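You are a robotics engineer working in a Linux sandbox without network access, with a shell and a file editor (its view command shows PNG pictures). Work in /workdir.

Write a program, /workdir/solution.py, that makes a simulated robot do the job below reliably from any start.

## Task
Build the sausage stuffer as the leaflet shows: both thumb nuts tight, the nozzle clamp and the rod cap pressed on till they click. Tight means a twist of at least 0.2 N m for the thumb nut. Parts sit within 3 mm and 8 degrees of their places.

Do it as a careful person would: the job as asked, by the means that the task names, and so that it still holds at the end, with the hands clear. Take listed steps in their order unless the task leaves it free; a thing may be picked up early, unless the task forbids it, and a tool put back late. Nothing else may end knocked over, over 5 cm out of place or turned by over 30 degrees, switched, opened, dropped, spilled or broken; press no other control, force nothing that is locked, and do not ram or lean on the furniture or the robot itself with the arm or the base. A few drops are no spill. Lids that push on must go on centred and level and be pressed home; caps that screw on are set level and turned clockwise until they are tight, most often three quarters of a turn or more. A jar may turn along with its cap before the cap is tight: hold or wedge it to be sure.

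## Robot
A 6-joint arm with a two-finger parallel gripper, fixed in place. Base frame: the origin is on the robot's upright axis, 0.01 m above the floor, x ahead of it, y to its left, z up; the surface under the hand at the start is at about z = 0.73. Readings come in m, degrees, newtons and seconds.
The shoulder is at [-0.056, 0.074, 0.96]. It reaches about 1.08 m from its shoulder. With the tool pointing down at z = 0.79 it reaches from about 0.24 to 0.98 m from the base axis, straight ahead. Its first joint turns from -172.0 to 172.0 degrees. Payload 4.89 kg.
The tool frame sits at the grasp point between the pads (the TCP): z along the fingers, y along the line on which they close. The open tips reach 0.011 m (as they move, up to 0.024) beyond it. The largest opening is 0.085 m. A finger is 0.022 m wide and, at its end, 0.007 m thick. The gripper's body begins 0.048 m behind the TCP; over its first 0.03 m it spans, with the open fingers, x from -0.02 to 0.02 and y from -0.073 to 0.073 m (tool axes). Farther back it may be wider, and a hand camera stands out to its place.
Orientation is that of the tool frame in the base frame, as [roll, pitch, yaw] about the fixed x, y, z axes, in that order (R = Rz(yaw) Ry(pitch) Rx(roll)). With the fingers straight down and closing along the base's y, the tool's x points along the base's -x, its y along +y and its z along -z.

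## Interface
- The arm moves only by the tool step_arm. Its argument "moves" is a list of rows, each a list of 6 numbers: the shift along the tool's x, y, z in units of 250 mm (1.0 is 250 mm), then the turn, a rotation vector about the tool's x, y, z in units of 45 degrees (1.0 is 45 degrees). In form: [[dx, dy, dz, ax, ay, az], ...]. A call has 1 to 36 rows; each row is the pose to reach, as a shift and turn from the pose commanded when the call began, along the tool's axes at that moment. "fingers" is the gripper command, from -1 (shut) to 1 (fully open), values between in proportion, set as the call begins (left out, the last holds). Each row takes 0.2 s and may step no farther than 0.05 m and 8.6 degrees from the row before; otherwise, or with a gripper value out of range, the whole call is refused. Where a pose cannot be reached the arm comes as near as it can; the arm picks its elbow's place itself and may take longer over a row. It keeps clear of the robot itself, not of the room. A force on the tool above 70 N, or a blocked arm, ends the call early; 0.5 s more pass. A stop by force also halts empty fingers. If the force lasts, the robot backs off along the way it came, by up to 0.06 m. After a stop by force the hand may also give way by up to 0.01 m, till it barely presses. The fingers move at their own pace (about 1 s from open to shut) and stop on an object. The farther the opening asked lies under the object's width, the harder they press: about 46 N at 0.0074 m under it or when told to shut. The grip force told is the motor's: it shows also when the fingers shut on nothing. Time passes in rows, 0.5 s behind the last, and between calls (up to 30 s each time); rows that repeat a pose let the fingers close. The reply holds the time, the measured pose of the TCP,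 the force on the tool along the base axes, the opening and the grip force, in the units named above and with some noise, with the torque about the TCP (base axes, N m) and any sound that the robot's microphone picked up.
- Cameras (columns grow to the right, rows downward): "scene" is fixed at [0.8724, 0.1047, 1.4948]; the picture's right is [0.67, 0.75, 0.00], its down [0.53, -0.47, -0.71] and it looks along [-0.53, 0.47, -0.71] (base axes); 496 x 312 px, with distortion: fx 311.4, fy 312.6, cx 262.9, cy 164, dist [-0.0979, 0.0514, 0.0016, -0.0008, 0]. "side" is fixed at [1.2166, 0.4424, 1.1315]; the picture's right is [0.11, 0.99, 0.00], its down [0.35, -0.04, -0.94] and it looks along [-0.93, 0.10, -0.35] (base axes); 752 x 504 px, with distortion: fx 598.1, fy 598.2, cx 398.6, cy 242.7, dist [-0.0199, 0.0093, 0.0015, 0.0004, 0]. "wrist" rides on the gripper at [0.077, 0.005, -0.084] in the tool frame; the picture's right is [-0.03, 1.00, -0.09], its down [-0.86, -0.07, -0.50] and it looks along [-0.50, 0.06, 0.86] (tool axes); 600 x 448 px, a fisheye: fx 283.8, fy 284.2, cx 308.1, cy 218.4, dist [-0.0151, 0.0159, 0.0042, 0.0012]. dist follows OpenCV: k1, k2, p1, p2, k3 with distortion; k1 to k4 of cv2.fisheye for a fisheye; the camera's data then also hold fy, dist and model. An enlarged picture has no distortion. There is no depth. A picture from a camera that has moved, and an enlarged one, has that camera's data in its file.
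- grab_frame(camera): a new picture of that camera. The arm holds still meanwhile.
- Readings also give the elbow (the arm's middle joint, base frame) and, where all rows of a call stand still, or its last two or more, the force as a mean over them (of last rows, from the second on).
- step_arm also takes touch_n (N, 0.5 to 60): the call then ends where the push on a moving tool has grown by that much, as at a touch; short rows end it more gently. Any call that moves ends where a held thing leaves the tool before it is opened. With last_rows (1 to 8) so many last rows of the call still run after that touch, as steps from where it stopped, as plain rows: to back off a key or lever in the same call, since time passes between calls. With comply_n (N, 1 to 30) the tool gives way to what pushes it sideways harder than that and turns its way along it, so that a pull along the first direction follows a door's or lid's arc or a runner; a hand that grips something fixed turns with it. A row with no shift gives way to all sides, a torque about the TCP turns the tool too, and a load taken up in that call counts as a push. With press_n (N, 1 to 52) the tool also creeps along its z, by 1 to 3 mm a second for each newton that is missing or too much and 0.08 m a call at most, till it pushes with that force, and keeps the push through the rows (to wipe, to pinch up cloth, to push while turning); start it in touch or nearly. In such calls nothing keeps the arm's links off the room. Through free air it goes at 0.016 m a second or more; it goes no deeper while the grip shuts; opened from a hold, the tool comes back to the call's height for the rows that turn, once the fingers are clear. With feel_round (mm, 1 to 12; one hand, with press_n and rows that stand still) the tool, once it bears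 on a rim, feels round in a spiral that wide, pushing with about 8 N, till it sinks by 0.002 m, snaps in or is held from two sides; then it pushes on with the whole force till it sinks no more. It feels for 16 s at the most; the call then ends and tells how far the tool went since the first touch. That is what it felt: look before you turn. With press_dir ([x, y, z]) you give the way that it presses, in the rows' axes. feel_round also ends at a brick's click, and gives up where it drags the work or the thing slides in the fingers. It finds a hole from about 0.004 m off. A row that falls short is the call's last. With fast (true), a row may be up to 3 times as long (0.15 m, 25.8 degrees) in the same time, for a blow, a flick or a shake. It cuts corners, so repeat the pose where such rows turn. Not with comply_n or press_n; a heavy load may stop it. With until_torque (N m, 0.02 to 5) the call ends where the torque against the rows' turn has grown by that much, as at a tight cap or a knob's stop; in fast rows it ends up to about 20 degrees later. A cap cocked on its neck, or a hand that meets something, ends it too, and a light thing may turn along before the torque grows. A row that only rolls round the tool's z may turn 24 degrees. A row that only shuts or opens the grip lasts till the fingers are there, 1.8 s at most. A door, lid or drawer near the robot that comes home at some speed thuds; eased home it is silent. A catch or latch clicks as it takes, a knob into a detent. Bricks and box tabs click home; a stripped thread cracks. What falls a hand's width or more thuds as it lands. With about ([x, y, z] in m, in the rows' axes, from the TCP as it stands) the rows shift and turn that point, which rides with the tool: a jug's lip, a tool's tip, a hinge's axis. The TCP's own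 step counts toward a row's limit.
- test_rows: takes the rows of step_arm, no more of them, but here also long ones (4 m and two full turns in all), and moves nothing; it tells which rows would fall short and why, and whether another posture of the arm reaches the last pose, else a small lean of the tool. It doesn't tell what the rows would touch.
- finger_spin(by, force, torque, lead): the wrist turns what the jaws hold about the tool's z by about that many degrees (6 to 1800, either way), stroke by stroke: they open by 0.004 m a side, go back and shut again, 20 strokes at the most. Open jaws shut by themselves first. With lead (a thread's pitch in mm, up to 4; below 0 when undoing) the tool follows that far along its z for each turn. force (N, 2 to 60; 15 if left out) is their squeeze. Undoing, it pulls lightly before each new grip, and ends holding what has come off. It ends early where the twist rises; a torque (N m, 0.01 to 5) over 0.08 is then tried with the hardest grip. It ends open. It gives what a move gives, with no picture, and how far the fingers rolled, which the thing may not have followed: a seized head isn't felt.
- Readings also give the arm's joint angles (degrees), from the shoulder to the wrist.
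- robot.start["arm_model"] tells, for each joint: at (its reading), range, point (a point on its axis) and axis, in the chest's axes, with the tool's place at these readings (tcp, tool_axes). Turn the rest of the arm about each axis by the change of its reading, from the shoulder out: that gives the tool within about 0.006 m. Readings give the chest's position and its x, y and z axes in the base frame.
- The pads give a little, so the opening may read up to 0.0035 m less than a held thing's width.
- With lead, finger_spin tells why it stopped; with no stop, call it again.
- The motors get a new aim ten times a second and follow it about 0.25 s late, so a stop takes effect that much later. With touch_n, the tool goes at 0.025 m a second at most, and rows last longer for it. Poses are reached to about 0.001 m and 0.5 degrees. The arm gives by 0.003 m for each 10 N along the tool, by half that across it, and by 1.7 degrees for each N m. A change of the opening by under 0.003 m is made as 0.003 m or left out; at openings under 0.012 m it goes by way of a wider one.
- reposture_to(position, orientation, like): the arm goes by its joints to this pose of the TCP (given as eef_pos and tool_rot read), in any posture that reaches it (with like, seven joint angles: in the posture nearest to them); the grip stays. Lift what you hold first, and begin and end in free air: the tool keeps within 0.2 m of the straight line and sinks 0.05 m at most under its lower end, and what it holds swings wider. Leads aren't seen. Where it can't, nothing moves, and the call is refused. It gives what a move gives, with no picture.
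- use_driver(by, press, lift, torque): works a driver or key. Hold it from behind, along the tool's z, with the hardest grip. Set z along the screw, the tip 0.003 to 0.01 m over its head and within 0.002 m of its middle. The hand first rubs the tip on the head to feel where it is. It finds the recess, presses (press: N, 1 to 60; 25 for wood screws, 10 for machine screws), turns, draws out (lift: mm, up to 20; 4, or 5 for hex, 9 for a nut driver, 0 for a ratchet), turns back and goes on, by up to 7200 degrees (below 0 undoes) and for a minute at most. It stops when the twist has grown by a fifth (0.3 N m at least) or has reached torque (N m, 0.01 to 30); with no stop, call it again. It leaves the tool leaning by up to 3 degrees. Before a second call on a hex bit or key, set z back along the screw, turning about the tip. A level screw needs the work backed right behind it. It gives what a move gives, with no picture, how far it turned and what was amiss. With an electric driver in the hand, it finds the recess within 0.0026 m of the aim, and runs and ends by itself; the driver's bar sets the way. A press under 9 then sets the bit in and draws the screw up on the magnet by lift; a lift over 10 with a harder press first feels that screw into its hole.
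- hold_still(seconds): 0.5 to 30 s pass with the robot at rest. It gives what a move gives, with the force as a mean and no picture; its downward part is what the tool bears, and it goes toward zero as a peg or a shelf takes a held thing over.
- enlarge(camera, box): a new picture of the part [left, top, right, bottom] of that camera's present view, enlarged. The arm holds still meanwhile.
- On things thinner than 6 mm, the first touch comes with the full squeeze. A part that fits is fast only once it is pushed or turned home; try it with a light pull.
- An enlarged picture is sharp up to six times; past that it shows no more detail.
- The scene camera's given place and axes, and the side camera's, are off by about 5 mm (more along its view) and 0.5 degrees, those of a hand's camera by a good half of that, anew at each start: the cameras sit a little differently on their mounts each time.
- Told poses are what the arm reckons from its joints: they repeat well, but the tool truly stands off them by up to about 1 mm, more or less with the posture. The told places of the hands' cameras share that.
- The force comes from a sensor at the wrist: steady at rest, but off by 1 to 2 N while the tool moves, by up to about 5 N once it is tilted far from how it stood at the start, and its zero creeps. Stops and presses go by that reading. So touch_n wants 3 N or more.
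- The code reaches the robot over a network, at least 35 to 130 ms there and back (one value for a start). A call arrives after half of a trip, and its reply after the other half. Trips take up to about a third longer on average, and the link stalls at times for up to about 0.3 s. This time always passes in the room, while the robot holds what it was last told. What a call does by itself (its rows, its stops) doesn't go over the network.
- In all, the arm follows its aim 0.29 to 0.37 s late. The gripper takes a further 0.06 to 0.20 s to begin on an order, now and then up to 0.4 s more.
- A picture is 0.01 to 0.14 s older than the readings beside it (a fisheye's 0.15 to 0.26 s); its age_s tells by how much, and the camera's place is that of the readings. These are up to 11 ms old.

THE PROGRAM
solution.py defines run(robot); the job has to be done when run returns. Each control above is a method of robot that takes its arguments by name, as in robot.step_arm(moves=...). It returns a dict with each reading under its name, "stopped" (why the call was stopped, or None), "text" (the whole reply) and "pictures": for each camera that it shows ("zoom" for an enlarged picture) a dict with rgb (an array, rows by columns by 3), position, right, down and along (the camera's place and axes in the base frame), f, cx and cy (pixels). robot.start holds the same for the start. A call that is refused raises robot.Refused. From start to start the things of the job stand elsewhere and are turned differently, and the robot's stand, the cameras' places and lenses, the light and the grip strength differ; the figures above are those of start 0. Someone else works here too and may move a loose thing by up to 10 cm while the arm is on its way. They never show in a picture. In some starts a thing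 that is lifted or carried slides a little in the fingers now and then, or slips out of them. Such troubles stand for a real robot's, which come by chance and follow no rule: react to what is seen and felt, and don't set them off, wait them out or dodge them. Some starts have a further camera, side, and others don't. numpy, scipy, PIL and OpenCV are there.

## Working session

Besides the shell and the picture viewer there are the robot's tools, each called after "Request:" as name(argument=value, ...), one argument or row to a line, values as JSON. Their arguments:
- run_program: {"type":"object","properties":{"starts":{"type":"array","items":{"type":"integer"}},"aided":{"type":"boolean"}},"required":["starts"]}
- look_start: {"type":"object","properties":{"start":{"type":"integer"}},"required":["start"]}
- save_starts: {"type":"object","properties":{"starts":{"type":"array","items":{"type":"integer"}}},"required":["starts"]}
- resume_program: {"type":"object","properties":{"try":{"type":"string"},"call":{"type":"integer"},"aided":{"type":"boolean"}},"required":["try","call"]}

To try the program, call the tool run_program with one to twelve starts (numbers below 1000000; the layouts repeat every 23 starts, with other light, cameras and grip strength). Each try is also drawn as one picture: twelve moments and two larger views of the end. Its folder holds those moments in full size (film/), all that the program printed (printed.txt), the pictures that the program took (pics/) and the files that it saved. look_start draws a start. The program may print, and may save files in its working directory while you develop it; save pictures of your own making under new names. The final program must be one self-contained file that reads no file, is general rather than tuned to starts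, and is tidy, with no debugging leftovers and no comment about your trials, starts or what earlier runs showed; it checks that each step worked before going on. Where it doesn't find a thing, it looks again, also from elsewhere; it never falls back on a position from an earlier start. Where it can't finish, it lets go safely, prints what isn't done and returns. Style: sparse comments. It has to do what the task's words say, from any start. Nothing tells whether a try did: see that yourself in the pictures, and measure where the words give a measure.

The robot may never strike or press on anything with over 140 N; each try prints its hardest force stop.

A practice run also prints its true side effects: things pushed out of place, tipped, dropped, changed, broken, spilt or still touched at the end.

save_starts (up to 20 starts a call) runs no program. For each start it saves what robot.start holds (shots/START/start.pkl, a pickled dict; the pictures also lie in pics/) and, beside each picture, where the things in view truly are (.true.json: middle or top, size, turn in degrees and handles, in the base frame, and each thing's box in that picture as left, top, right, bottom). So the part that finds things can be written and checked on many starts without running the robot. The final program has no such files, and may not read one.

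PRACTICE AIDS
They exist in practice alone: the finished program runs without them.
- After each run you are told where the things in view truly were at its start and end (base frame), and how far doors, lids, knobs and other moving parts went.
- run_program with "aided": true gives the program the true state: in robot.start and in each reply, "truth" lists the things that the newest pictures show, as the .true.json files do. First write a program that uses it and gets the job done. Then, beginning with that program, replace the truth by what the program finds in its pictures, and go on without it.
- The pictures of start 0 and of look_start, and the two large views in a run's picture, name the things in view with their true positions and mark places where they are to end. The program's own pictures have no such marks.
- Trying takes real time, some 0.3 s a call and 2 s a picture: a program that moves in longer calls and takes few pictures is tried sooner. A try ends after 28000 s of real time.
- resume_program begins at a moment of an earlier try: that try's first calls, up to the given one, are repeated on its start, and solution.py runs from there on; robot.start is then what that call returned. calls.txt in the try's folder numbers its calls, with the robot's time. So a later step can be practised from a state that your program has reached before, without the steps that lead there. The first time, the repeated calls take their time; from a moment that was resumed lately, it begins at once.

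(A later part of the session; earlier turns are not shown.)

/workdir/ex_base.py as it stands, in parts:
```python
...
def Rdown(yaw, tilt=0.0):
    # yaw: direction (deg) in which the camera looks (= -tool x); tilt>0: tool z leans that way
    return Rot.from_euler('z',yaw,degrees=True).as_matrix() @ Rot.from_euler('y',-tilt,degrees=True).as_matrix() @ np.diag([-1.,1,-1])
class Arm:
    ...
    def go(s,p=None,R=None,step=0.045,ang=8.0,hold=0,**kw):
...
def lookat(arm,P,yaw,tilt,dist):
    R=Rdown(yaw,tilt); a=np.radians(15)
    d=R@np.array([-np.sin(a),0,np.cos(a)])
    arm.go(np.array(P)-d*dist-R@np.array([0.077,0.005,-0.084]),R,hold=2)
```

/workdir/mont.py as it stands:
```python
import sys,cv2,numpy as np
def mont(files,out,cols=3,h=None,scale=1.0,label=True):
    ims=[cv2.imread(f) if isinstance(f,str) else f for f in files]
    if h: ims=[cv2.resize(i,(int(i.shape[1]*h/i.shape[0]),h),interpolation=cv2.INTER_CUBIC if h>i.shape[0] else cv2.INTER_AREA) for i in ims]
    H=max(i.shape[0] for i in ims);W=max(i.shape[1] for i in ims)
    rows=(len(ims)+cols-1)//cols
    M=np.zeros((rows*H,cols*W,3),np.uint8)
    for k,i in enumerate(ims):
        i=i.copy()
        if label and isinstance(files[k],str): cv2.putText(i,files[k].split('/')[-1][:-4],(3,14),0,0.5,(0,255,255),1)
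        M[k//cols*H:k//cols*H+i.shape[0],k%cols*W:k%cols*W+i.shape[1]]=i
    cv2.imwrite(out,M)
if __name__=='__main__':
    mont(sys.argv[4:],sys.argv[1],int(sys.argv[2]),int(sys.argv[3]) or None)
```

View /workdir/v/a.png

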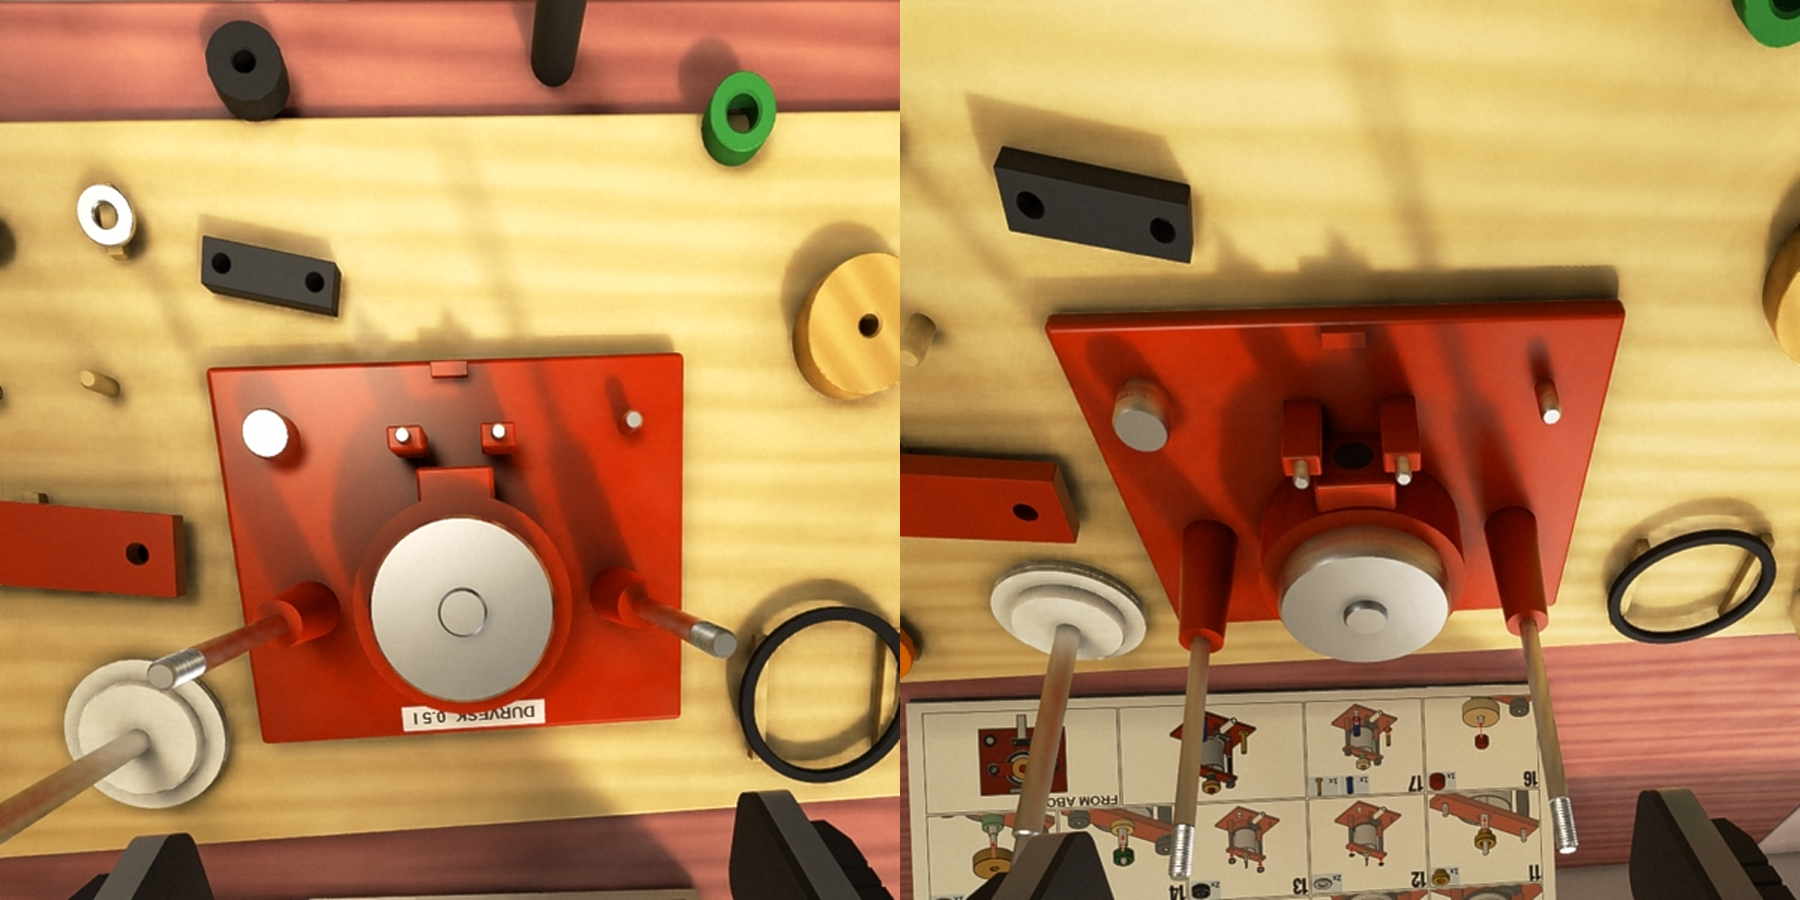

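```bash
cd /workdir; cat > ba.py <<'EOF'
import pickle,cv2,numpy as np,itertools
from scipy.optimize import least_squares
from scipy.spatial.transform import Rotation as Rot
np.set_printoptions(precision=2,suppress=True,linewidth=150)
D=pickle.load(open('views0.pkl','rb'))
C=[D[i]['cam'] for i in range(0,16,2)]
def ray(c,uv,x):
    R=np.c_[c['right'],c['down'],c['along']]
    d=np.c_[(uv[:,0]-c['cx'])/c['f'],(uv[:,1]-c['cy'])/c['f'],np.ones(len(uv))]
    d=d@(R@Rot.from_rotvec(x[3:6]).as_matrix()).T
    return c['position']+R@x[:3],d/np.linalg.norm(d,axis=1)[:,None]
s=cv2.SIFT_create(contrastThreshold=0.015); K=[s.detectAndCompute(cv2.cvtColor(c['rgb'],cv2.COLOR_RGB2GRAY),None) for c in C]
M=[]
for i,j in itertools.combinations(range(len(C)),2):
    m=[a for a,b in cv2.BFMatcher().knnMatch(K[i][1],K[j][1],k=2) if a.distance<0.75*b.distance]
    if m: M.append((i,j,np.array([K[i][0][a.queryIdx].pt for a in m]),np.array([K[j][0][a.trainIdx].pt for a in m])))
def res(x):
    r=[]
    for i,j,a,b in M:
        o1,d1=ray(C[i],a,x);o2,d2=ray(C[j],b,x);n=np.cross(d1,d2)
        r.append(n@(o2-o1)/np.linalg.norm(n,axis=1))
    return np.concatenate(r)*1000
x=np.zeros(6)
for fs in(3,1,.3): x=least_squares(res,x,loss='cauchy',f_scale=fs,x_scale=1e-3).x
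r=res(x);print(x[:3]*1000,np.degrees(x[3:]),len(r),(abs(r)<1).sum(),np.median(abs(r[abs(r)<1])))
pts=dict(nub=((463,612),(1365,617)),rodR=((162,674),(1179,877)),rodL=((724,645),(1568,850)),pinR=((402,435),(1301,481)),pinL=((499,430),(1404,478)),pegR=((265,433),(1140,430)),pegL=((634,419),(1552,416)),
 cFR=((207,368),(1046,328)),cFL=((683,353),(1625,315)),coneR=((280,622),(1201,637)),coneL=((637,603),(1528,621)),outR=((418,469),(1314,488)),outL=((493,467),(1396,485)),restR=((430,363),(1321,335)),restL2=((468,376),(1366,348)),postR=((387,428),(1281,458)),postL=((516,422),(1422,453)))
P={}
for k,(a,b) in pts.items():
    o1,d1=ray(C[0],(np.array([a])+.5)/1.5-.5,x);o2,d2=ray(C[5],(np.array([b])-[900,0]+.5)/1.5-.5,x)
    t=np.linalg.lstsq(np.c_[d1[0],-d2[0]],o2-o1,rcond=None)[0];P[k]=(o1+t[0]*d1[0]+o2+t[1]*d2[0])/2
ex=P['cFR']-P['cFL'];yaw=np.arctan2(ex[1],ex[0]);print(P['nub']*1000,np.degrees(yaw))
for k in P: print(k,(Rot.from_euler('z',-yaw).apply(P[k]-np.r_[P['nub'][:2],0.739]))*1000)
EOF
python3 ba.py
```

```text
[-23.99 -79.93 298.29] [-41.06 -73.92 -19.04] 1709 1650 0.2724097597859163
[363.6  619.49 778.38] 175.03062996271535
nub [ 0.    0.   39.38]
rodR [-0.71 -0.64 39.1 ]
rodL [-1.21 -0.55 39.63]
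pinR [ 0.73 -0.04 39.53]
pinL [-0.15 -0.25 39.72]
pegR [ 2.   -0.09 39.2 ]
pegL [-0.7  -0.39 39.88]
cFR [ 0.68 -0.66 39.5 ]
cFL [-1.1  -0.66 39.89]
coneR [ 0.33 -0.21 39.03]
coneL [-0.66 -0.17 39.67]
outR [ 0.83  0.08 39.5 ]
outL [ 0.16 -0.06 39.68]
restR [ 2.15  0.42 39.9 ]
restL2 [ 1.12  0.16 39.91]
postR [ 1.22  0.09 39.5 ]
postL [-0.15 -0.23 39.77]
```

```bash
cd /workdir; sed -i 's|r.append(n@(o2-o1)/np.linalg.norm(n,axis=1))|r.append(n@(o2-o1)/np.linalg.norm(o2-o1)*0.3)|; s|return np.concatenate(r)\*1000|return np.r_[np.concatenate(r)*1000,x[:3]*50]|' ba.py; python3 ba.py
```

```text
[ 0.21  1.31 -1.31] [-0.21 -0.23 -0.17] 1712 709 0.24647377996802547
[373.88 650.58 799.22] 4.353615273743405
nub [ 0.    0.   60.22]
rodR [ 68.76  -0.22 170.49]
rodL [-68.94  -0.03 171.22]
pinR [ 18.27 -66.31  50.95]
pinL [-18.29 -66.71  52.01]
pegR [ 74.97 -71.72  27.6 ]
pegL [-74.75 -71.98  28.3 ]
cFR [ 99.05 -99.48  10.51]
cFL [-99.19 -99.48  11.87]
coneR [68.63 -0.34 66.47]
coneL [-68.41  -0.94  67.71]
outR [ 14.61 -54.77  41.79]
outL [-15.52 -54.43  41.63]
restR [  7.55 -97.78  15.9 ]
restL2 [ -7.6  -92.49  15.65]
postR [ 24.71 -69.98  43.04]
postL [-25.29 -70.4   43.77]
```

```bash
cd /workdir; mkdir -p src; cat > src/10_geometry.py <<'EOF'
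"""Builds the sausage stuffer. Lengths are in mm, angles in degrees, forces in N."""
import cv2
import numpy as np
from scipy.spatial.transform import Rotation

X, Y, Z = np.eye(3)
norm = np.linalg.norm


# ---------------------------------------------------------------- geometry

def unit(v):
    v = np.asarray(v, float)
    return v / (norm(v, axis=-1, keepdims=True) + 1e-12)


def spin(vector):
    """Rotation matrix of a rotation vector in radians."""
    return cv2.Rodrigues(np.asarray(vector, float))[0]


def turn(axis, degrees):
    return spin(unit(axis) * np.radians(degrees))


def turn_vector(R):
    return Rotation.from_matrix(R).as_rotvec(degrees=True)


def angle(a, b):
    return np.degrees(np.arccos(np.clip(unit(a) @ unit(b), -1, 1)))


def swing(a, b):
    """The least rotation that takes direction a to direction b."""
    axis = np.cross(a, b)
    if norm(axis) < 1e-9:
        axis = np.cross(a, X if abs(a[0]) < 0.9 else Y)
    return turn(axis, angle(a, b))


def heading(v):
    return np.degrees(np.arctan2(v[1], v[0]))


def spread(a, b, step):
    """Points at the middles of equal pieces of the line from a to b."""
    n = max(1, int(round(norm(b - a) / step)))
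    return a + ((np.arange(n) + 0.5) / n)[:, None] * (b - a)


def spokes(radius, step):
    a = np.linspace(0, 2 * np.pi, max(10, int(2 * np.pi * radius / step)), endpoint=False)
    return np.stack([np.cos(a), np.sin(a), 0 * a], 1)


class Pose:
    def __init__(self, p=(0, 0, 0), R=None):
        self.p = np.array(p, float)
        self.R = np.eye(3) if R is None else R

    def __matmul__(self, other):
        if isinstance(other, Pose):
            return Pose(self.p + self.R @ other.p, self.R @ other.R)
        return np.asarray(other, float) @ self.R.T + self.p

    def __add__(self, shift):
        return Pose(self.p + shift, self.R)

    @property
    def inv(self):
        return Pose(-self.p @ self.R, self.R.T)

    @property
    def axis(self):
        return self.R[:, 2]

    def turned(self, R, about):
        return Pose(about + R @ (self.p - about), R @ self.R)

    def toward(self, other, share):
        rotation = np.radians(turn_vector(self.R.T @ other.R))
        return Pose(self.p + share * (other.p - self.p), self.R @ spin(share * rotation))

    def gap(self, other):
        return norm(other.p - self.p), norm(turn_vector(self.R.T @ other.R))


class Lathe:
    """Solid of revolution; corners (r, z[, chamfer]) run counter-clockwise."""

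    def __init__(self, corners, x=0, y=0):
        self.at = Pose([x, y, 0])
        plain = np.array([c[:2] for c in corners], float)
        cut = []
        for i, c in enumerate(corners):
            if len(c) == 2:
                cut.append(plain[i])
            else:
                cut += [plain[i] + c[2] * unit(plain[j % len(plain)] - plain[i]) for j in (i - 1, i + 1)]
        self.plain, self.cut = plain, np.array(cut)

    def outline(self, eye, step, fine):
        """Edge points, their tangents and outward normals, and which lie on the silhouette."""
        v = self.cut if fine else self.plain
        d = unit(np.roll(v, -1, 0) - v)
        normals = np.stack([d[:, 1], -d[:, 0]], 1)
        far, bearing = np.hypot(eye[0], eye[1]), np.arctan2(eye[1], eye[0])
        for i, (r, z) in enumerate(v):
            if r <= 0:
                continue
            out = spokes(r, step)
            sight = np.stack([out @ eye - r, np.full(len(out), eye[2] - z)], 1)
            before, after = sight @ normals[i - 1] > 0, sight @ normals[i] > 0
            seen = before | after
            out, mid = out[seen], unit(normals[i - 1] + normals[i])
            yield r * out + z * Z, out[:, [1, 0, 2]] * [-1, 1, 0], mid[0] * out + mid[1] * Z, (before ^ after)[seen]
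            (nr, nz), (r2, z2) = normals[i], v[(i + 1) % len(v)]
            offset = nr * r - nz * (eye[2] - z)
            if nr > 0.3 and z2 - z > 1.5 and abs(offset) < nr * far:
                for a in bearing + np.arccos(offset / (nr * far)) * np.array([-1, 1]):
                    out = np.array([np.cos(a), np.sin(a), 0])
                    P = spread(r * out + z * Z, r2 * out + z2 * Z, step / max(0.2, far / norm(eye - z * Z)))
                    ones = np.ones((len(P), 1))
                    yield P, ones * (d[i, 0] * out + d[i, 1] * Z), ones * (nr * out + nz * Z), ones[:, 0] > 0

    def blocks(self, P, D, fine=False):
        """Which of the lines from P to P + D cross the surface."""
        a = self.cut if fine else self.plain
        b = np.roll(a, -1, 0)
        flat = np.abs(a[:, 1] - b[:, 1]) < 1e-6
        side = ~flat & (a[:, 0] + b[:, 0] > 0)
        pp, pd, dd = ((u[:, :2] * w[:, :2]).sum(1)[:, None] for u, w in ((P, P), (P, D), (D, D)))
        pz, dz = P[:, 2:], D[:, 2:] + 1e-9
        t = (a[flat, 1] - pz) / dz
        r2 = pp + t * (2 * pd + t * dd)
        hit = ((t > 0) & (t < 1) & ((r2 - a[flat, 0] ** 2) * (r2 - b[flat, 0] ** 2) < 0)).any(1)
        a, b = a[side], b[side]
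        k = (b[:, 0] - a[:, 0]) / (b[:, 1] - a[:, 1])
        r0, r1 = a[:, 0] + k * (pz - a[:, 1]), k * dz
        qa, qb = dd - r1 * r1 + 1e-9, pd - r0 * r1
        disc = qb * qb - qa * (pp - r0 * r0)
        root = np.sqrt(np.maximum(disc, 0))
        for t in ((-qb - root) / qa, (-qb + root) / qa):
            z = pz + t * dz
            hit |= ((disc > 0) & (t > 0) & (t < 1) & ((z - a[:, 1]) * (z - b[:, 1]) < 0)).any(1)
        return hit

    def skin(self, step):
        """Surface points and their normals."""
        for a, b in zip(self.plain, np.roll(self.plain, -1, 0)):
            d = unit(b - a)
            for r, z in spread(a, b, step) if a[0] + b[0] > 0 else ():
                out = spokes(r, step)
                yield r * out + z * Z, d[1] * out - d[0] * Z

    def rims(self, step):
        return [r * spokes(r, step) + z * Z for r, z in self.plain if r > 0]


class Block:
    """Box with upright holes (x, radius) along its middle line."""

    def __init__(self, xs, ys, zs, holes=(), at=None):
        self.at = at or Pose()
        self.lo, self.hi = np.sort(np.array([xs, ys, zs], float)).T
        self.holes = holes

    def edges(self):
        for k in range(3):
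            i, j = (k + 1) % 3, (k + 2) % 3
            for si in (-1, 1):
                for sj in (-1, 1):
                    m, n, t = si * np.eye(3)[i], sj * np.eye(3)[j], np.eye(3)[k]
                    mid, half = (self.lo + self.hi) / 2, (self.hi - self.lo) / 2
                    yield mid + half * (m + n - t), mid + half * (m + n + t), m, n

    def outline(self, eye, step, fine):
        for a, b, m, n in self.edges():
            first, second = (eye - a) @ m > 0, (eye - a) @ n > 0
            if first or second:
                t = unit(b - a)
                P = spread(a, b, step / max(0.2, np.sqrt(1 - (t @ unit(eye - a)) ** 2)))
                ones = np.ones((len(P), 1))
                yield P, ones * t, ones * (m + n), np.full(len(P), first != second)
        for z, up in ((self.lo[2], -1), (self.hi[2], 1)):
            for x, r in self.holes if (eye[2] - z) * up > 0 else ():
                out = spokes(r, step)
                yield r * out + [x, 0, z], out[:, [1, 0, 2]] * [-1, 1, 0], 0 * out + up * Z, out[:, 2] == 0

    def blocks(self, P, D, fine=False):
        a, b = (self.lo - P) / (D + 1e-9), (self.hi - P) / (D + 1e-9)
        near, far = np.minimum(a, b).max(1), np.maximum(a, b).min(1)
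        return (near < far) & (far > 0) & (near < 1)

    def skin(self, step):
        for k in range(3):
            i, j = (k + 1) % 3, (k + 2) % 3
            u, v = np.meshgrid(*(spread(self.lo[[m]], self.hi[[m]], step) for m in (i, j)))
            for level, sign in ((self.lo[k], -1), (self.hi[k], 1)):
                P = np.zeros((u.size, 3))
                P[:, i], P[:, j], P[:, k] = u.ravel(), v.ravel(), level
                for x, r in self.holes:
                    P = P[np.hypot(P[:, 0] - x, P[:, 1]) > r]
                yield P, 0 * P + sign * np.eye(3)[k]

    def rims(self, step):
        return [np.linspace(a, b, int(norm(b - a) / step) + 2) for a, b, _, _ in self.edges()]

    def distance(self, P):
        q = np.maximum(self.lo - P, P - self.hi)
        return norm(np.maximum(q, 0), axis=1) + np.minimum(q.max(1), 0)


class Body:
    """Solids at a pose and a scale."""

    def __init__(self, solids, pose, scale=1.0):
        self.solids, self.pose, self.scale = solids, pose, scale

    def moved(self, pose):
        return Body(self.solids, pose, self.scale)

    def local(self, P):
        return (self.pose.inv @ P) / self.scale

    def world(self, P):
        return self.pose @ (np.asarray(P, float) * self.scale)

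    def hides(self, P, eye, fine=False):
        P, eye = self.local(P), self.local(eye)
        hidden = np.zeros(len(P), bool)
        for s in self.solids:
            hidden |= s.blocks(s.at.inv @ P, (eye - P) @ s.at.R, fine)
        return hidden

    def outline(self, eye, step, fine=True):
        pieces = [(s.at @ P, T @ s.at.R.T, N @ s.at.R.T, rim) for s in self.solids
                  for P, T, N, rim in s.outline(s.at.inv @ self.local(eye), step, fine)]
        P, T, N, rim = (np.concatenate(c) for c in zip(*pieces))
        seen = ~self.hides(self.world(P + 0.08 * N), eye, fine)
        return self.world(P[seen]), T[seen] @ self.pose.R.T, rim[seen]

    def skin(self, step):
        pieces = [(s.at @ P, N @ s.at.R.T) for s in self.solids for P, N in s.skin(step)]
        P, N = (np.concatenate(c) for c in zip(*pieces))
        return self.world(P), N @ self.pose.R.T

    def rims(self, step=2.0):
        return self.world(np.concatenate([s.at @ P for s in self.solids for P in s.rims(step)]))

    def cloud(self, step=4.0):
        return np.concatenate([self.rims(step / 2), self.skin(step)[0]])
EOF
cat > src/30_vision.py <<'EOF'


# ---------------------------------------------------------------- pictures

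class View:
    """A picture with its camera; `mount` corrects the camera's told pose."""

    def __init__(self, data, mount=None, screens=()):
        self.data, self.rgb, self.screens = data, data["rgb"], list(screens)
        u, _, vt = np.linalg.svd(np.column_stack([data["right"], data["down"], data["along"]]))
        self.told = Pose(1000 * np.asarray(data["position"]), u @ vt)
        self.pose = self.told @ (mount or Pose())
        self.focus = np.array([data["f"], data.get("fy", data["f"])])
        self.centre = np.array([data["cx"], data["cy"]])
        self.size = np.array(self.rgb.shape[1::-1])

    def project(self, P):
        x, y, z = np.moveaxis(self.pose.inv @ P, -1, 0)
        k, model = self.data.get("dist"), self.data.get("model")
        if model == "fisheye":
            r = np.hypot(x, y) + 1e-9
            t = np.arctan2(r, z)
            t = t * (1 + k[0] * t ** 2 + k[1] * t ** 4 + k[2] * t ** 6 + k[3] * t ** 8)
            u, v = x / r * t, y / r * t
        else:
            u, v = x / np.maximum(z, 1e-3), y / np.maximum(z, 1e-3)
            if k is not None:
                r2 = np.minimum(u * u + v * v, 2)
                g = 1 + k[0] * r2 + k[1] * r2 ** 2 + k[4] * r2 ** 3
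                u, v = (u * g + 2 * k[2] * u * v + k[3] * (r2 + 2 * u * u),
                        v * g + 2 * k[3] * u * v + k[2] * (r2 + 2 * v * v))
        return np.stack([u, v], -1) * self.focus + self.centre

    def inside(self, uv, margin=0):
        return ((uv >= margin) & (uv <= self.size - 1 - margin)).all(-1)

    def sees(self, P, others=()):
        seen = self.inside(self.project(P), 3)
        for body in self.screens + list(others):
            if seen.any():
                seen[seen] = ~body.hides(P[seen], self.pose.p)
        return seen

    def grain(self, p):
        """Millimetres per pixel at a point."""
        across = unit(np.cross(p - self.pose.p, self.pose.R[:, 1]))
        return 1 / max(norm(self.project(p + across) - self.project(p)), 1e-3)

    def sample(self, uv):
        uv = uv.astype(np.float32)
        return cv2.remap(self.rgb.astype(np.float32), uv[..., 0], uv[..., 1], cv2.INTER_LINEAR,
                         borderMode=cv2.BORDER_REPLICATE)


def contrast(change, level):
    """Strength of a colour change; hue counts for more than brightness, which shadows alter."""
    change = change / (level + 30)
    grey = change.mean(-1, keepdims=True)
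    return np.sqrt(grey[..., 0] ** 2 + 2 * ((change - grey) ** 2).sum(-1))


def match_edges(view, P, T, reach):
    """Looks for an edge across each outline point: direction, offset in mm, and strength."""
    across = unit(np.cross(P - view.pose.p, T))
    uv = view.project(P)
    tangent = unit(view.project(P + 0.1 * T) - uv)
    normal = tangent[:, ::-1] * [-1, 1]
    per_mm = ((view.project(P + 0.1 * across) - uv) * normal).sum(1) * 10
    pixels = reach * np.median(np.abs(per_mm))
    stride = max(1.0, pixels / 20)
    count = int(np.ceil(pixels / stride)) + 3
    steps = np.arange(-count, count + 1) * stride
    line = uv[:, None] + steps[:, None] * normal[:, None]
    strips = view.sample(np.concatenate([line + k * tangent[:, None] for k in (-3, -1.5, 0, 1.5, 3)], 1))
    profile = strips.reshape(len(P), 5, -1, 3).mean(1)
    change = profile[:, 2:] - profile[:, :-2]
    sharp = norm(change, axis=2)
    strength = contrast(change, (profile[:, 2:] + profile[:, :-2]) / 2)[:, 1:-1]
    left, mid, right = sharp[:, :-2], sharp[:, 1:-1], sharp[:, 2:]
    peak = (mid >= left) & (mid > right)
    offset = (steps[2:-2] + stride * 0.5 * (right - left) / np.maximum(2 * mid - left - right, 1e-6)) / per_mm[:, None]
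    strength = np.where(peak, strength ** 2 / (strength ** 2 + 0.1 ** 2), 0)
    merit = strength * np.exp(-0.5 * np.minimum(offset / (0.6 * reach), 9) ** 2)
    best = np.arange(len(P)), merit.argmax(1)
    return across, np.clip(offset[best], -3 * reach, 3 * reach), strength[best]
EOF
cat > build.py <<'EOF'
import glob,sys
extra=sys.argv[1:]
open('solution.py','w').write(''.join(open(f).read() for f in sorted(glob.glob('src/*.py'))+extra))
EOF
cat > dev.py <<'EOF'
import glob,pickle,sys,time
for _f in sorted(glob.glob('/workdir/src/*.py')): exec(compile(open(_f).read(),_f,'exec'))
from mont import mont
np.set_printoptions(precision=2,suppress=True,linewidth=160)
def overlay(view,bodies,k=1.5,step=None,others=(),crop=False,gamma=0.8):
    im=(255*(view.rgb[...,::-1]/255.)**gamma).astype('uint8')
    im=cv2.resize(im,None,fx=k,fy=k,interpolation=cv2.INTER_CUBIC); U=[]
    for b in bodies:
        P,T,rim=b.outline(view.pose.p,step or 6*view.grain(b.pose.p))
        s=view.sees(P,others)
        for u,r in zip((view.project(P[s])+.5)*k-.5,rim[s]):
            cv2.circle(im,(int(u[0]*16),int(u[1]*16)),12,(255,255,0) if r else (0,255,0),-1,cv2.LINE_AA,4); U.append(u)
    if crop and U:
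        U=np.array(U);c=(U.min(0)+U.max(0))/2;h=(U.max(0)-U.min(0)).max()*0.6+8
        im=cv2.resize(cv2.getRectSubPix(im,(int(2*h),int(2*h)),tuple(map(float,c))),(crop,crop),interpolation=cv2.INTER_AREA)
    elif crop: im=cv2.resize(im,(crop,crop))
    return im
def dimfit(make,dims,pose,views,scale=1.0,free='xyz',mount=None,reaches=(2,1.5,1,.7,.5,.4,.4),fixed=(),loose=0.3,prior=1.0):
    """fit named dims + pose (+ mount) + per view shift"""
    names=[k for k in dims if k not in fixed]; dims=dict(dims); d0=dict(dims); nv=len(views); shifts=np.zeros((nv,3))
    for reach in reaches:
        rows=[];res=[];W=[]
        for i,v in enumerate(views):
            if mount is not None: v.pose=v.told@mount
            b=Body(make(**dims),pose+shifts[i],scale); step=4*v.grain(pose.p)
            P,T,rim=b.outline(v.pose.p,step); s=v.sees(P); P,T,rim=P[s],T[s],rim[s]
            if len(P)<5: continue
            g,o,w=match_edges(v,P,T,max(reach,1.5*v.grain(pose.p)))
            J=np.zeros((len(P),len(names)+12+3*nv))
            from scipy.spatial import cKDTree
            for j,n in enumerate(names):
                P2,T2,_=Body(make(**{**dims,n:dims[n]+0.01}),pose+shifts[i],scale).outline(v.pose.p,step)
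                dd,ii=cKDTree(P2).query(P); J[:,j]=np.where(dd<0.04,((P2[ii]-P)*g).sum(1)/0.01,0)
            m=len(names)
            J[:,m:m+3]=g; J[:,m+3:m+6]=np.cross(P-pose.p,g)
            J[:,m+6:m+9]=-g@v.pose.R; J[:,m+9:m+12]=-np.cross(P-v.pose.p,g)@v.pose.R
            J[:,m+12+3*i:m+15+3*i]=g
            rows.append(J);res.append(o);W.append(w*np.where(rim,1,.5)/(1+(o/(0.4*reach))**2)/(0.3**2+v.grain(pose.p)**2))
        J=np.vstack(rows);o=np.concatenate(res);w=np.concatenate(W)
        sig=np.r_[[prior]*m,[100 if c in free else 1e-5 for c in 'xyz'],[1 if c in free else 1e-7 for c in 'abc'],[5 if mount is not None else 1e-5]*3,[.02 if mount is not None else 1e-7]*3,[loose]*(3*nv)]
        cur=np.r_[[dims[n]-d0[n] for n in names],np.zeros(12),shifts.ravel()]
        x=np.linalg.solve(J.T@(J*w[:,None])+np.diag(1/sig**2),J.T@(w*o)-cur/sig**2)
        for j,n in enumerate(names): dims[n]+=x[j]
        pose=Pose(pose.p+x[m:m+3],spin(x[m+3:m+6])@pose.R)
        if mount is not None: mount=mount@Pose(x[m+6:m+9],spin(x[m+9:m+12]))
        shifts+=x[m+12:].reshape(-1,3)
    return {k:round(float(v),2) for k,v in dims.items()},pose,mount,shifts,np.sqrt((w*o*o).sum()/w.sum())
EOF
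cat > m_base.py <<'EOF'
from dev import *
D=pickle.load(open('views0.pkl','rb'))
def post(r,z0,z1,c,x=0,y=0): return Lathe([(0,z0),(r,z0),(r,z1,c),(0,z1)],x,y)
def make(**d):
    g=type('o',(),d)
    S=[Block((-g.px,g.px),(g.py0,g.py1),(g.pz0,g.pz)),post(g.hr,g.pz,g.hz,.3),post(g.br,g.hz,g.bz,g.bc),post(g.nr,g.bz,g.nz,g.nc),
       Block((-g.ox,g.ox),(g.oy,-40),(g.pz,g.oz)),Block((-g.rx,g.rx),(g.ry0,g.ry1),(g.pz,g.rz)),
       post(g.g1,g.pz,g.gz,g.gc,g.gx,g.gy),post(g.g2,g.pz,g.gz,g.gc,-g.gx,g.gy)]
    for s in(-1,1):
        S+=[Lathe([(0,g.pz),(g.c0,g.pz),(g.c1,g.cz),(0,g.cz)],s*g.tx),post(g.tr,g.cz,g.tz,g.tc,s*g.tx),
            Block((s*g.sx0,s*g.sx1),(g.sy0,g.sy1),(g.pz,g.sz)),post(g.ir,g.sz,g.iz,g.ic,s*g.ix,g.iy)]
    return S
dims=dict(px=99.1,py0=-99.5,py1=62,pz0=0,pz=11.3,hr=44,hz=42.5,br=36.5,bz=55.5,bc=1.2,nr=9.5,nz=60.2,nc=1,ox=15.1,oy=-54.6,oz=41.7,rx=7.6,ry0=-97.8,ry1=-92.4,rz=15.8,
 g1=9.6,g2=3.5,gz=28,gc=1,gx=74.9,gy=-71.8,c0=11.5,c1=8.3,cz=67,tx=68.7,tr=3.8,tz=170.8,tc=.8,sx0=11.3,sx1=25.1,sy0=-70.5,sy1=-62,sz=43.4,ir=3,iz=51.5,ic=.8,ix=18.3,iy=-66.5)
if __name__=='__main__':
    V=[View(D[i]['cam']) for i in range(16)]
    pose=Pose([373.9,650.6,739],turn(Z,4.35));mount=Pose([.2,1.3,-1.3],spin(np.radians([-.21,-.23,-.17])))
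    for k in range(2):
        dims,pose,mount,sh,rms=dimfit(make,dims,pose,V,free='xyzabc',mount=mount,fixed=('pz',),reaches=(3,2,1.5,1,.7,.5) if k==0 else (1,.7,.5,.5))
    print(dims,pose.p,turn_vector(pose.R),mount.p,turn_vector(mount.R),sh,rms,sep='\n')
    pickle.dump((mount.p,mount.R),open('mount0.pkl','wb'))
    mont([overlay(V[i],[Body(make(**dims),pose+sh[i])]) for i in (10,12,13,11)],'v/a.png',2)
EOF
time python3 m_base.py
```

```text
{'px': 99.82, 'py0': -99.78, 'py1': 61.71, 'pz0': 3.39, 'pz': 11.3, 'hr': 45.05, 'hz': 44.65, 'br': 36.67, 'bz': 59.69, 'bc': 1.4, 'nr': 9.66, 'nz': 62.24, 'nc': 1.42, 'ox': 15.21, 'oy': -55.19, 'oz': 41.84, 'rx': 7.43, 'ry0': -98.58, 'ry1': -92.96, 'rz': 16.76, 'g1': 9.26, 'g2': 3.94, 'gz': 29.08, 'gc': 0.78, 'gx': 74.69, 'gy': -71.84, 'c0': 12.37, 'c1': 8.97, 'cz': 69.24, 'tx': 68.93, 'tr': 3.78, 'tz': 171.82, 'tc': 0.94, 'sx0': 11.41, 'sx1': 24.66, 'sy0': -70.47, 'sy1': -62.1, 'sz': 44.51, 'ir': 2.87, 'iz': 53.0, 'ic': 0.79, 'ix': 18.17, 'iy': -66.39}
[373.45 650.84 739.11]
[-0.02 -0.02  4.62]
[ 0.22  1.32 -2.14]
[-0.3  -0.12 -0.35]
[[-0.05  0.04  0.1 ]
 [-0.04  0.11 -0.24]
 [ 0.1   0.02  0.14]
 [-0.12  0.04  0.7 ]
 [-0.1   0.05  0.08]
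 [ 0.16  0.31  0.09]
 [ 0.2  -0.16 -0.04]
 [-0.02 -0.4   0.16]
 [-0.08  0.26 -0.11]
 [-0.1  -0.16 -0.19]
 [ 0.19 -0.17 -0.47]
 [ 0.12 -0.08 -0.38]
 [ 0.12 -0.14 -0.22]
 [ 0.04 -0.04 -0.09]
 [-0.17  0.34  0.35]
 [-0.25 -0.02  0.15]]
0.11677844583492517
real	1m51.576s
user	1m52.208s
sys	0m0.275s
```

View /workdir/v/a.png

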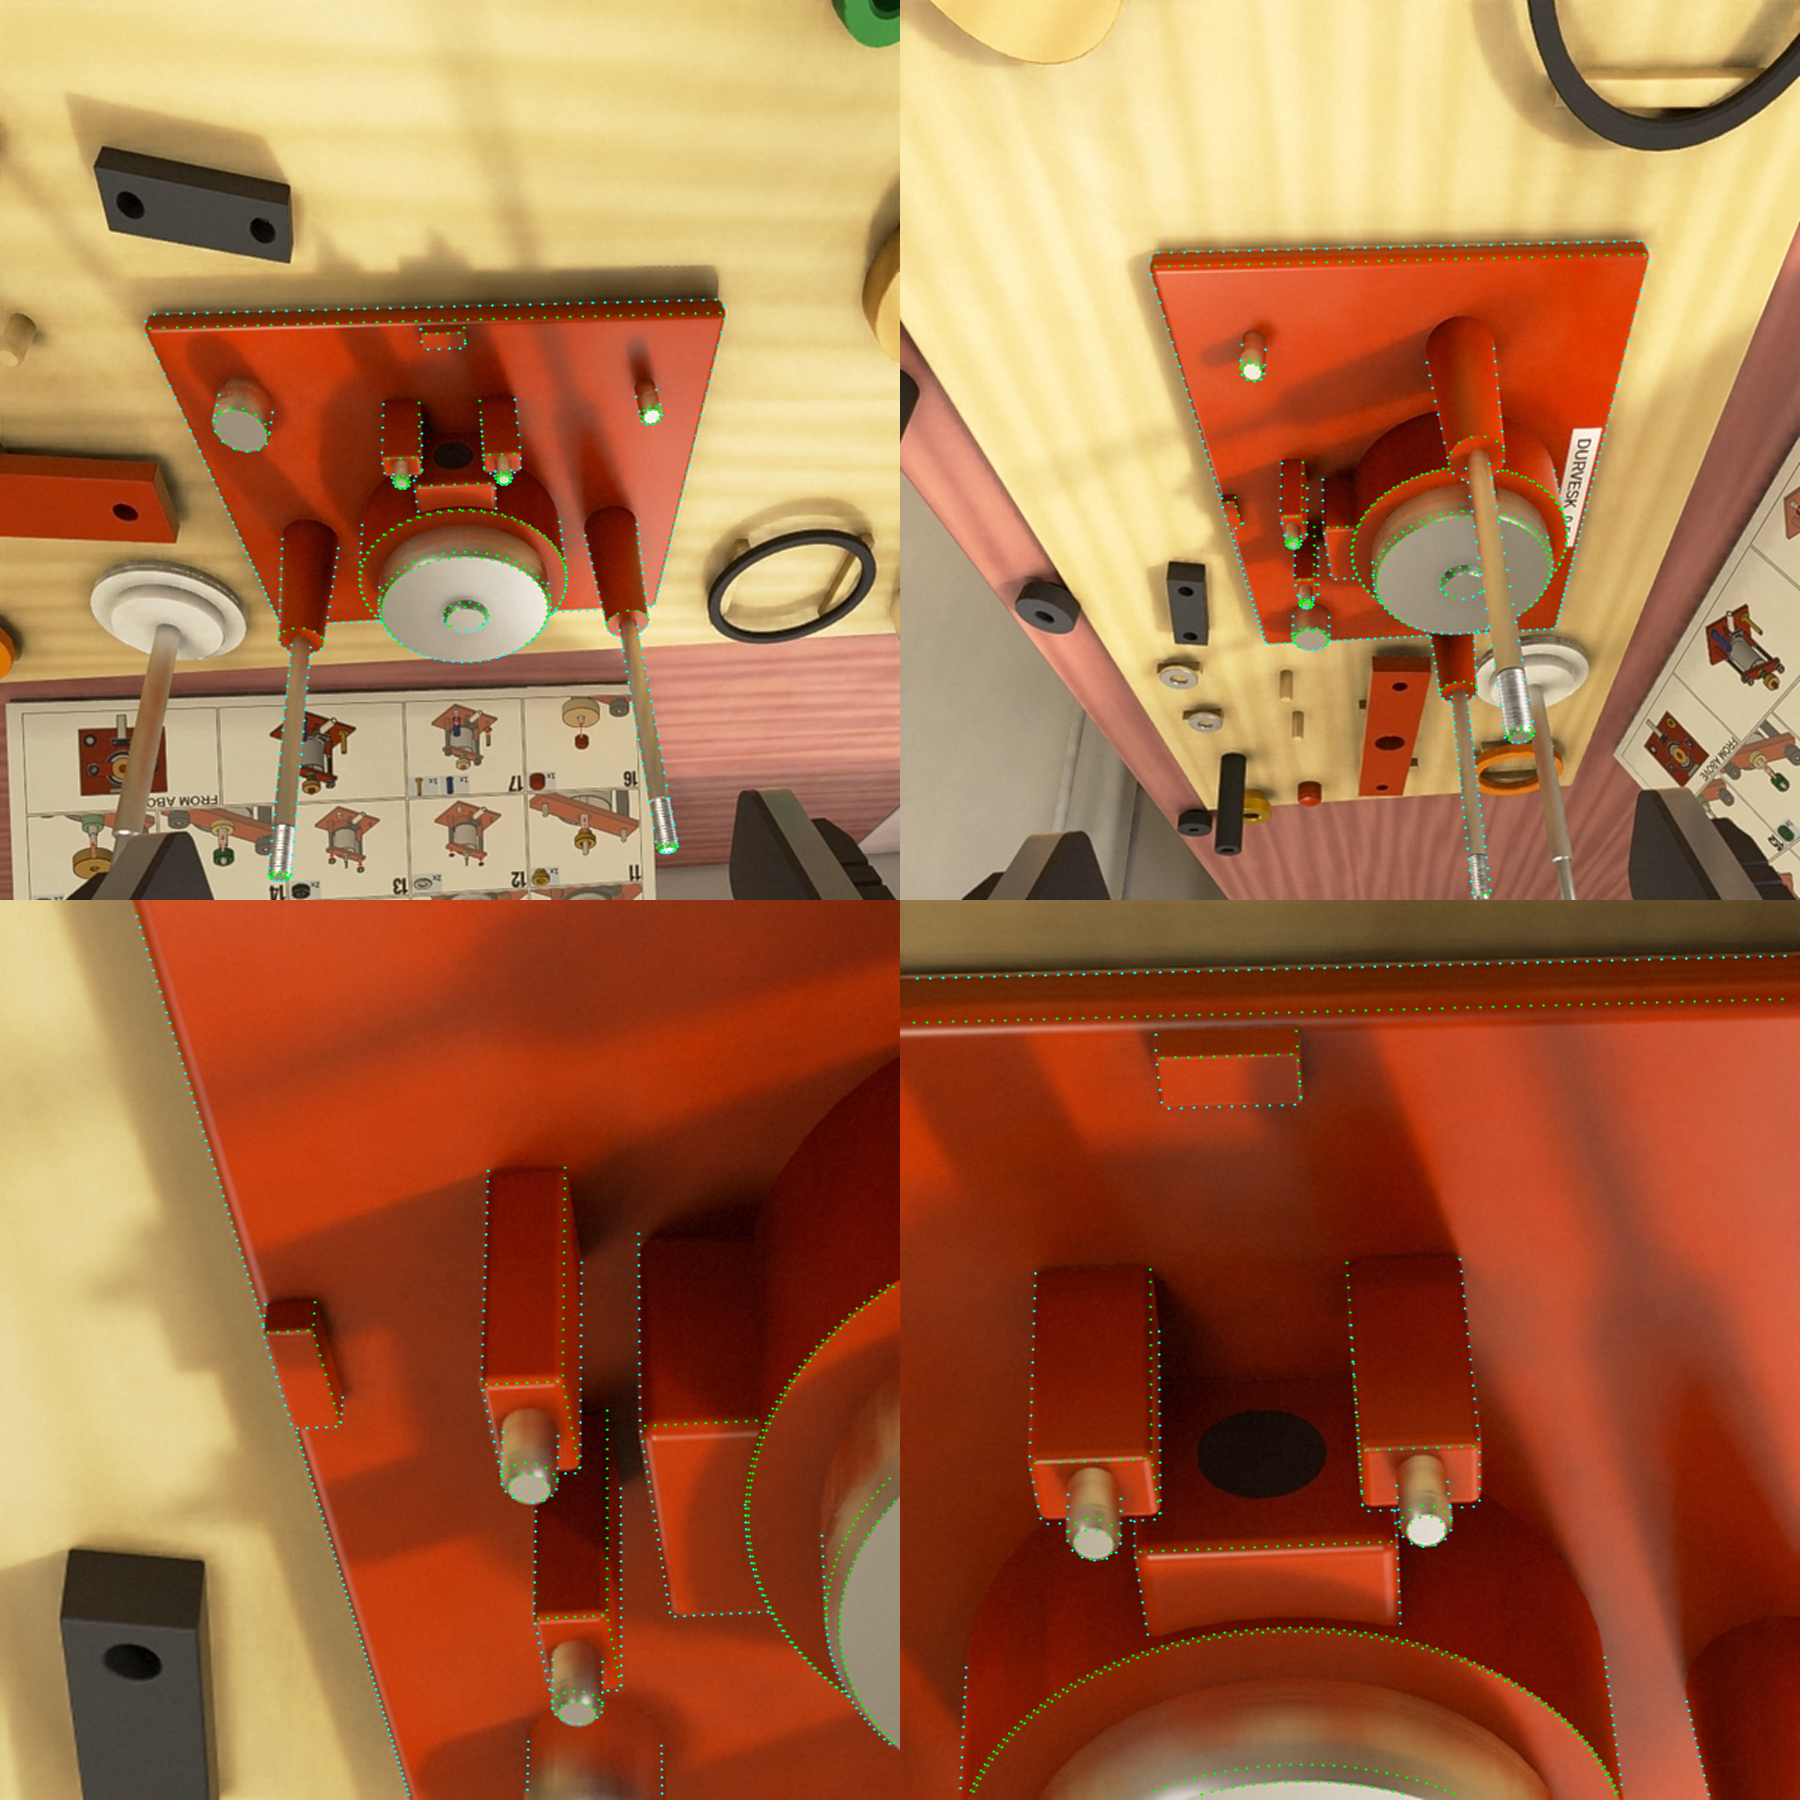

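```bash
cd /workdir; cat > t.py <<'EOF'
from dev import *
D=pickle.load(open('views0.pkl','rb'))
for i in range(0,16,2):
    a,b=D[i]['cam'],D[i+1]['cam']; k=b['f']/a['f']
    A=cv2.cvtColor(a['rgb'],cv2.COLOR_RGB2GRAY).astype('f4');B=cv2.GaussianBlur(cv2.cvtColor(b['rgb'],cv2.COLOR_RGB2GRAY).astype('f4'),(0,0),k*.6)
    M=np.array([[1/k,0,a['cx']-b['cx']/k],[0,1/k,a['cy']-b['cy']/k]],'f4')
    W=cv2.warpAffine(A,M,(600,600),flags=cv2.INTER_CUBIC|cv2.WARP_INVERSE_MAP)
    cc,E=cv2.findTransformECC(B,W,np.eye(2,3,dtype='f4'),cv2.MOTION_AFFINE)
    print(round(k,2),round(cc,3),(E@[300,300,1]-300)/(k-1),(E[0,0]-1)*1000,(E[1,1]-1)*1000,(a['position']-b['position'])*1000,(a['along']-b['along'])*300, a['age_s'])
EOF
python3 t.py
```

```text
3.57 0.998 [-0.19 -0.41] 1.5280247 -0.4824996 [-0.1  0.   0. ] [ 0.   -0.03  0.  ] 0.213
3.42 0.995 [-0.42 -0.23] -0.22953749 -0.8241534 [0. 0. 0.] [ 0.   -0.03 -0.03] 0.239
3.74 0.996 [-0.5  -0.12] -2.454877 -2.1159053 [0. 0. 0.] [ 0.   -0.03  0.  ] 0.222
3.96 0.998 [-0.38 -0.34] -1.3127327 0.7022619 [0. 0. 0.] [ 0.   -0.03  0.  ] 0.236
4.29 0.99 [-0.15 -0.64] -0.2425909 -1.4939308 [ 0.1  0.1 -0.1] [ 0.   -0.03  0.  ] 0.207
3.24 0.991 [-0.23 -0.38] 0.28955936 -0.117242336 [0. 0. 0.] [0.03 0.   0.03] 0.219
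3.7 0.998 [-0.22  0.08] -1.7464757 -3.076315 [-0.1  0.   0. ] [0.03 0.   0.03] 0.208
3.94 0.997 [-0.72  0.47] 0.49972534 -3.3613443 [ 0.  -0.1  0.1] [ 0.    0.03 -0.03] 0.22
```

```bash
cd /workdir; cat ex_base.py > solution.py; cat >> solution.py <<'EOF'
def run(robot):
    a=Arm(robot); D=[]
    a.go([0.3,0.55,1.03],Rdown(95,0))
    L=np.array([0.42,0.85,0.85])
    lookat(a,L,100,35,0.36); p=a.p.copy()
    a.go(p+[-0.1,-0.1,0]); a.go(p)
    Z=lambda b:D.append(robot.enlarge(camera='wrist',box=b)['pictures']['zoom'])
    for k in range(3): Z([150,90,330,270])
    for k in range(3): robot.hold_still(seconds=0.5); Z([150,90,330,270])
    for b in([150,90,230,170],[250,190,330,270],[201,133,288,220],[160,180,213,233],[170.4,100.7,290.4,220.7],[220,150,260,190],[180,100,320,200]):
        Z(b)
    D.append(robot.grab_frame(camera='wrist')['pictures']['wrist'])
    pickle.dump(D,open('views.pkl','wb'))
EOF
```

```text
(no output)
```

Request:
run_program(
  starts=[0],
)

```text
start 0: the program ran to its end; ended at 13 s after 21 calls; force stops 0; side effects: none; picture: runs/007_start0/film.png
truly, at the start (base frame, m): barrel gasket middle [0.197, 0.692, 0.749], turned 5.0 degrees; stuffer piston middle [0.521, 0.718, 0.816], turned 50.0 degrees; piston seal middle [0.64, 0.73, 0.75], turned 5.0 degrees; piston disc middle [0.048, 0.563, 0.747], turned -92.0 degrees; steel barrel middle [0.085, 0.701, 0.784], turned -52.0 degrees; spacer sleeve middle [0.63, 0.523, 0.774], turned 62.0 degrees; spacer sleeve middle [0.341, 0.436, 0.766], turned -27.0 degrees; stuffer yoke middle [0.579, 0.632, 0.752], turned 178.0 degrees; guide bush middle [0.691, 0.529, 0.749], turned 176.0 degrees; steel washer middle [0.514, 0.508, 0.748], turned 5.0 degrees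; steel washer middle [0.565, 0.514, 0.748], turned -168.0 degrees; rubber buffer middle [0.267, 0.458, 0.745], turned 6.0 degrees; palm grip middle [0.206, 0.53, 0.747], turned 137.0 degrees; white nozzle middle [0.092, 0.508, 0.777], turned 75.0 degrees; yellow nozzle middle [0.16, 0.426, 0.768], turned -14.0 degrees; blue nozzle middle [0.064, 0.445, 0.777], turned -3.0 degrees
truly, at the end (base frame, m): barrel gasket middle [0.197, 0.692, 0.749], turned 5.0 degrees; stuffer piston middle [0.521, 0.718, 0.816], turned 50.0 degrees; piston seal middle [0.64, 0.73, 0.75], turned 5.0 degrees; piston disc middle [0.048, 0.563, 0.747], turned -92.0 degrees; steel barrel middle [0.085, 0.701, 0.784], turned -52.0 degrees; spacer sleeve middle [0.63, 0.523, 0.774], turned 62.0 degrees; spacer sleeve middle [0.341, 0.436, 0.766], turned -27.0 degrees; stuffer yoke middle [0.579, 0.632, 0.752], turned 178.0 degrees; guide bush middle [0.691, 0.529, 0.749], turned 176.0 degrees; steel washer middle [0.514, 0.508, 0.748], turned 5.0 degrees; steel washer middle [0.565, 0.514, 0.748], turned -168.0 degrees; rubber buffer middle [0.267, 0.458, 0.745], turned 6.0 degrees; palm grip middle [0.206, 0.53, 0.747], turned 137.0 degrees; white nozzle middle [0.092, 0.508, 0.777], turned 75.0 degrees; yellow nozzle middle [0.16, 0.426, 0.768], turned -14.0 degrees; blue nozzle middle [0.064, 0.445, 0.777], turned -3.0 degrees
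```

```bash
cd /workdir; cat > t.py <<'EOF'
from dev import *
D=pickle.load(open(sorted(glob.glob('runs/*/views.pkl'))[-1],'rb'))
a=D[5]
for b in D[:-1]:
    k=b['f']/a['f']
    A=cv2.cvtColor(a['rgb'],cv2.COLOR_RGB2GRAY).astype('f4');B=cv2.cvtColor(b['rgb'],cv2.COLOR_RGB2GRAY).astype('f4')
    if k>1.05: B=cv2.GaussianBlur(B,(0,0),k*.5)
    M=np.array([[1/k,0,a['cx']-b['cx']/k],[0,1/k,a['cy']-b['cy']/k]],'f4')
    W=cv2.warpAffine(A,M,(600,600),flags=cv2.INTER_CUBIC|cv2.WARP_INVERSE_MAP)
    m=cv2.erode(cv2.warpAffine(A*0+1,M,(600,600),flags=cv2.WARP_INVERSE_MAP).astype('u1'),np.ones((15,15)))
    cc,E=cv2.findTransformECC(B,W,np.eye(2,3,dtype='f4'),cv2.MOTION_AFFINE,(3,100,1e-7),m)
    print(round(k,2),round(cc,3),(E@[300,300,1]-300),'exp',round(-.5*(k-1),2),np.array([(E[0,0]-1)*1000,(E[1,1]-1)*1000]),(a['position']-b['position'])*1000,(a['along']-b['along'])*300, b['f'],b['cx'],b['cy'])
F=View(D[-1]);A=View(a)
u,v=np.meshgrid(np.arange(600),np.arange(600));P=A.pose@(np.stack([(u+.5-a['cx'])/a['f'],(v+.5-a['cy'])/a['f'],u*0+1],-1)*300)
W=F.sample(F.project(P)).mean(2);B=cv2.GaussianBlur(a['rgb'].mean(2).astype('f4'),(0,0),1.5)
cc,E=cv2.findTransformECC(B,W,np.eye(2,3,dtype='f4'),cv2.MOTION_AFFINE);print(cc,(E@[300,300,1]-300)*284/a['f'],E)
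EOF
python3 t.py
```

```text
1.0 0.991 [ 4.67 -4.21] exp -0.0 [-1.94  0.29] [-0.1 -0.3  0. ] [0.48 0.3  0.42] 786.0 534.5 435.5
1.0 0.996 [ 3.01 -1.64] exp -0.0 [-1.13  0.02] [-0.1 -0.2  0. ] [0.3  0.18 0.21] 786.0 534.5 435.5
1.0 0.997 [ 1.68 -1.32] exp -0.0 [-1.32 -0.52] [-0.1 -0.2 -0.1] [0.18 0.09 0.12] 786.0 534.5 435.5
1.0 1.0 [-0.04  0.05] exp -0.0 [ 0.1  -0.01] [0. 0. 0.] [0. 0. 0.] 786.0 534.5 435.5
1.0 1.0 [-0.04 -0.01] exp -0.0 [0.04 0.03] [0. 0. 0.] [0. 0. 0.] 786.0 534.5 435.5
1.0 1.0 [ 0. -0.] exp -0.0 [0. 0.] [0. 0. 0.] [0. 0. 0.] 786.0 534.5 435.5
1.94 0.996 [-0.36 -0.27] exp -0.47 [0.34 0.56] [0. 0. 0.] [0.   0.   0.03] 1521.4 1034.6 853.9
2.65 0.995 [-0.67 -0.59] exp -0.82 [ 0.03 -0.05] [0. 0. 0.] [0. 0. 0.] 2079.7 437.3 211.9
2.25 0.995 [-0.39 -0.23] exp -0.62 [0.57 0.59] [0. 0. 0.] [0. 0. 0.] 1765.5 725.0 583.4
2.85 0.993 [-0.76 -0.41] exp -0.92 [ 0.09 -0.06] [0. 0. 0.] [0. 0. 0.] 2238.3 1340.7 404.6
1.52 0.997 [-0.46 -0.3 ] exp -0.26 [-0.56 -0.51] [0. 0. 0.] [0. 0. 0.] 1190.8 673.9 582.5
2.85 0.994 [-0.87 -0.55] exp -0.92 [0.18 0.12] [0. 0. 0.] [0. 0. 0.] 2238.3 859.1 698.0
1.35 0.998 [-0.13 -0.02] exp -0.18 [0.37 0.43] [0. 0. 0.] [0. 0. 0.] 1062.4 552.5 589.5
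0.9864963515072365 [-0.67 -0.69] [[ 1.   -0.   -1.83]
 [-0.    1.   -1.91]]
```

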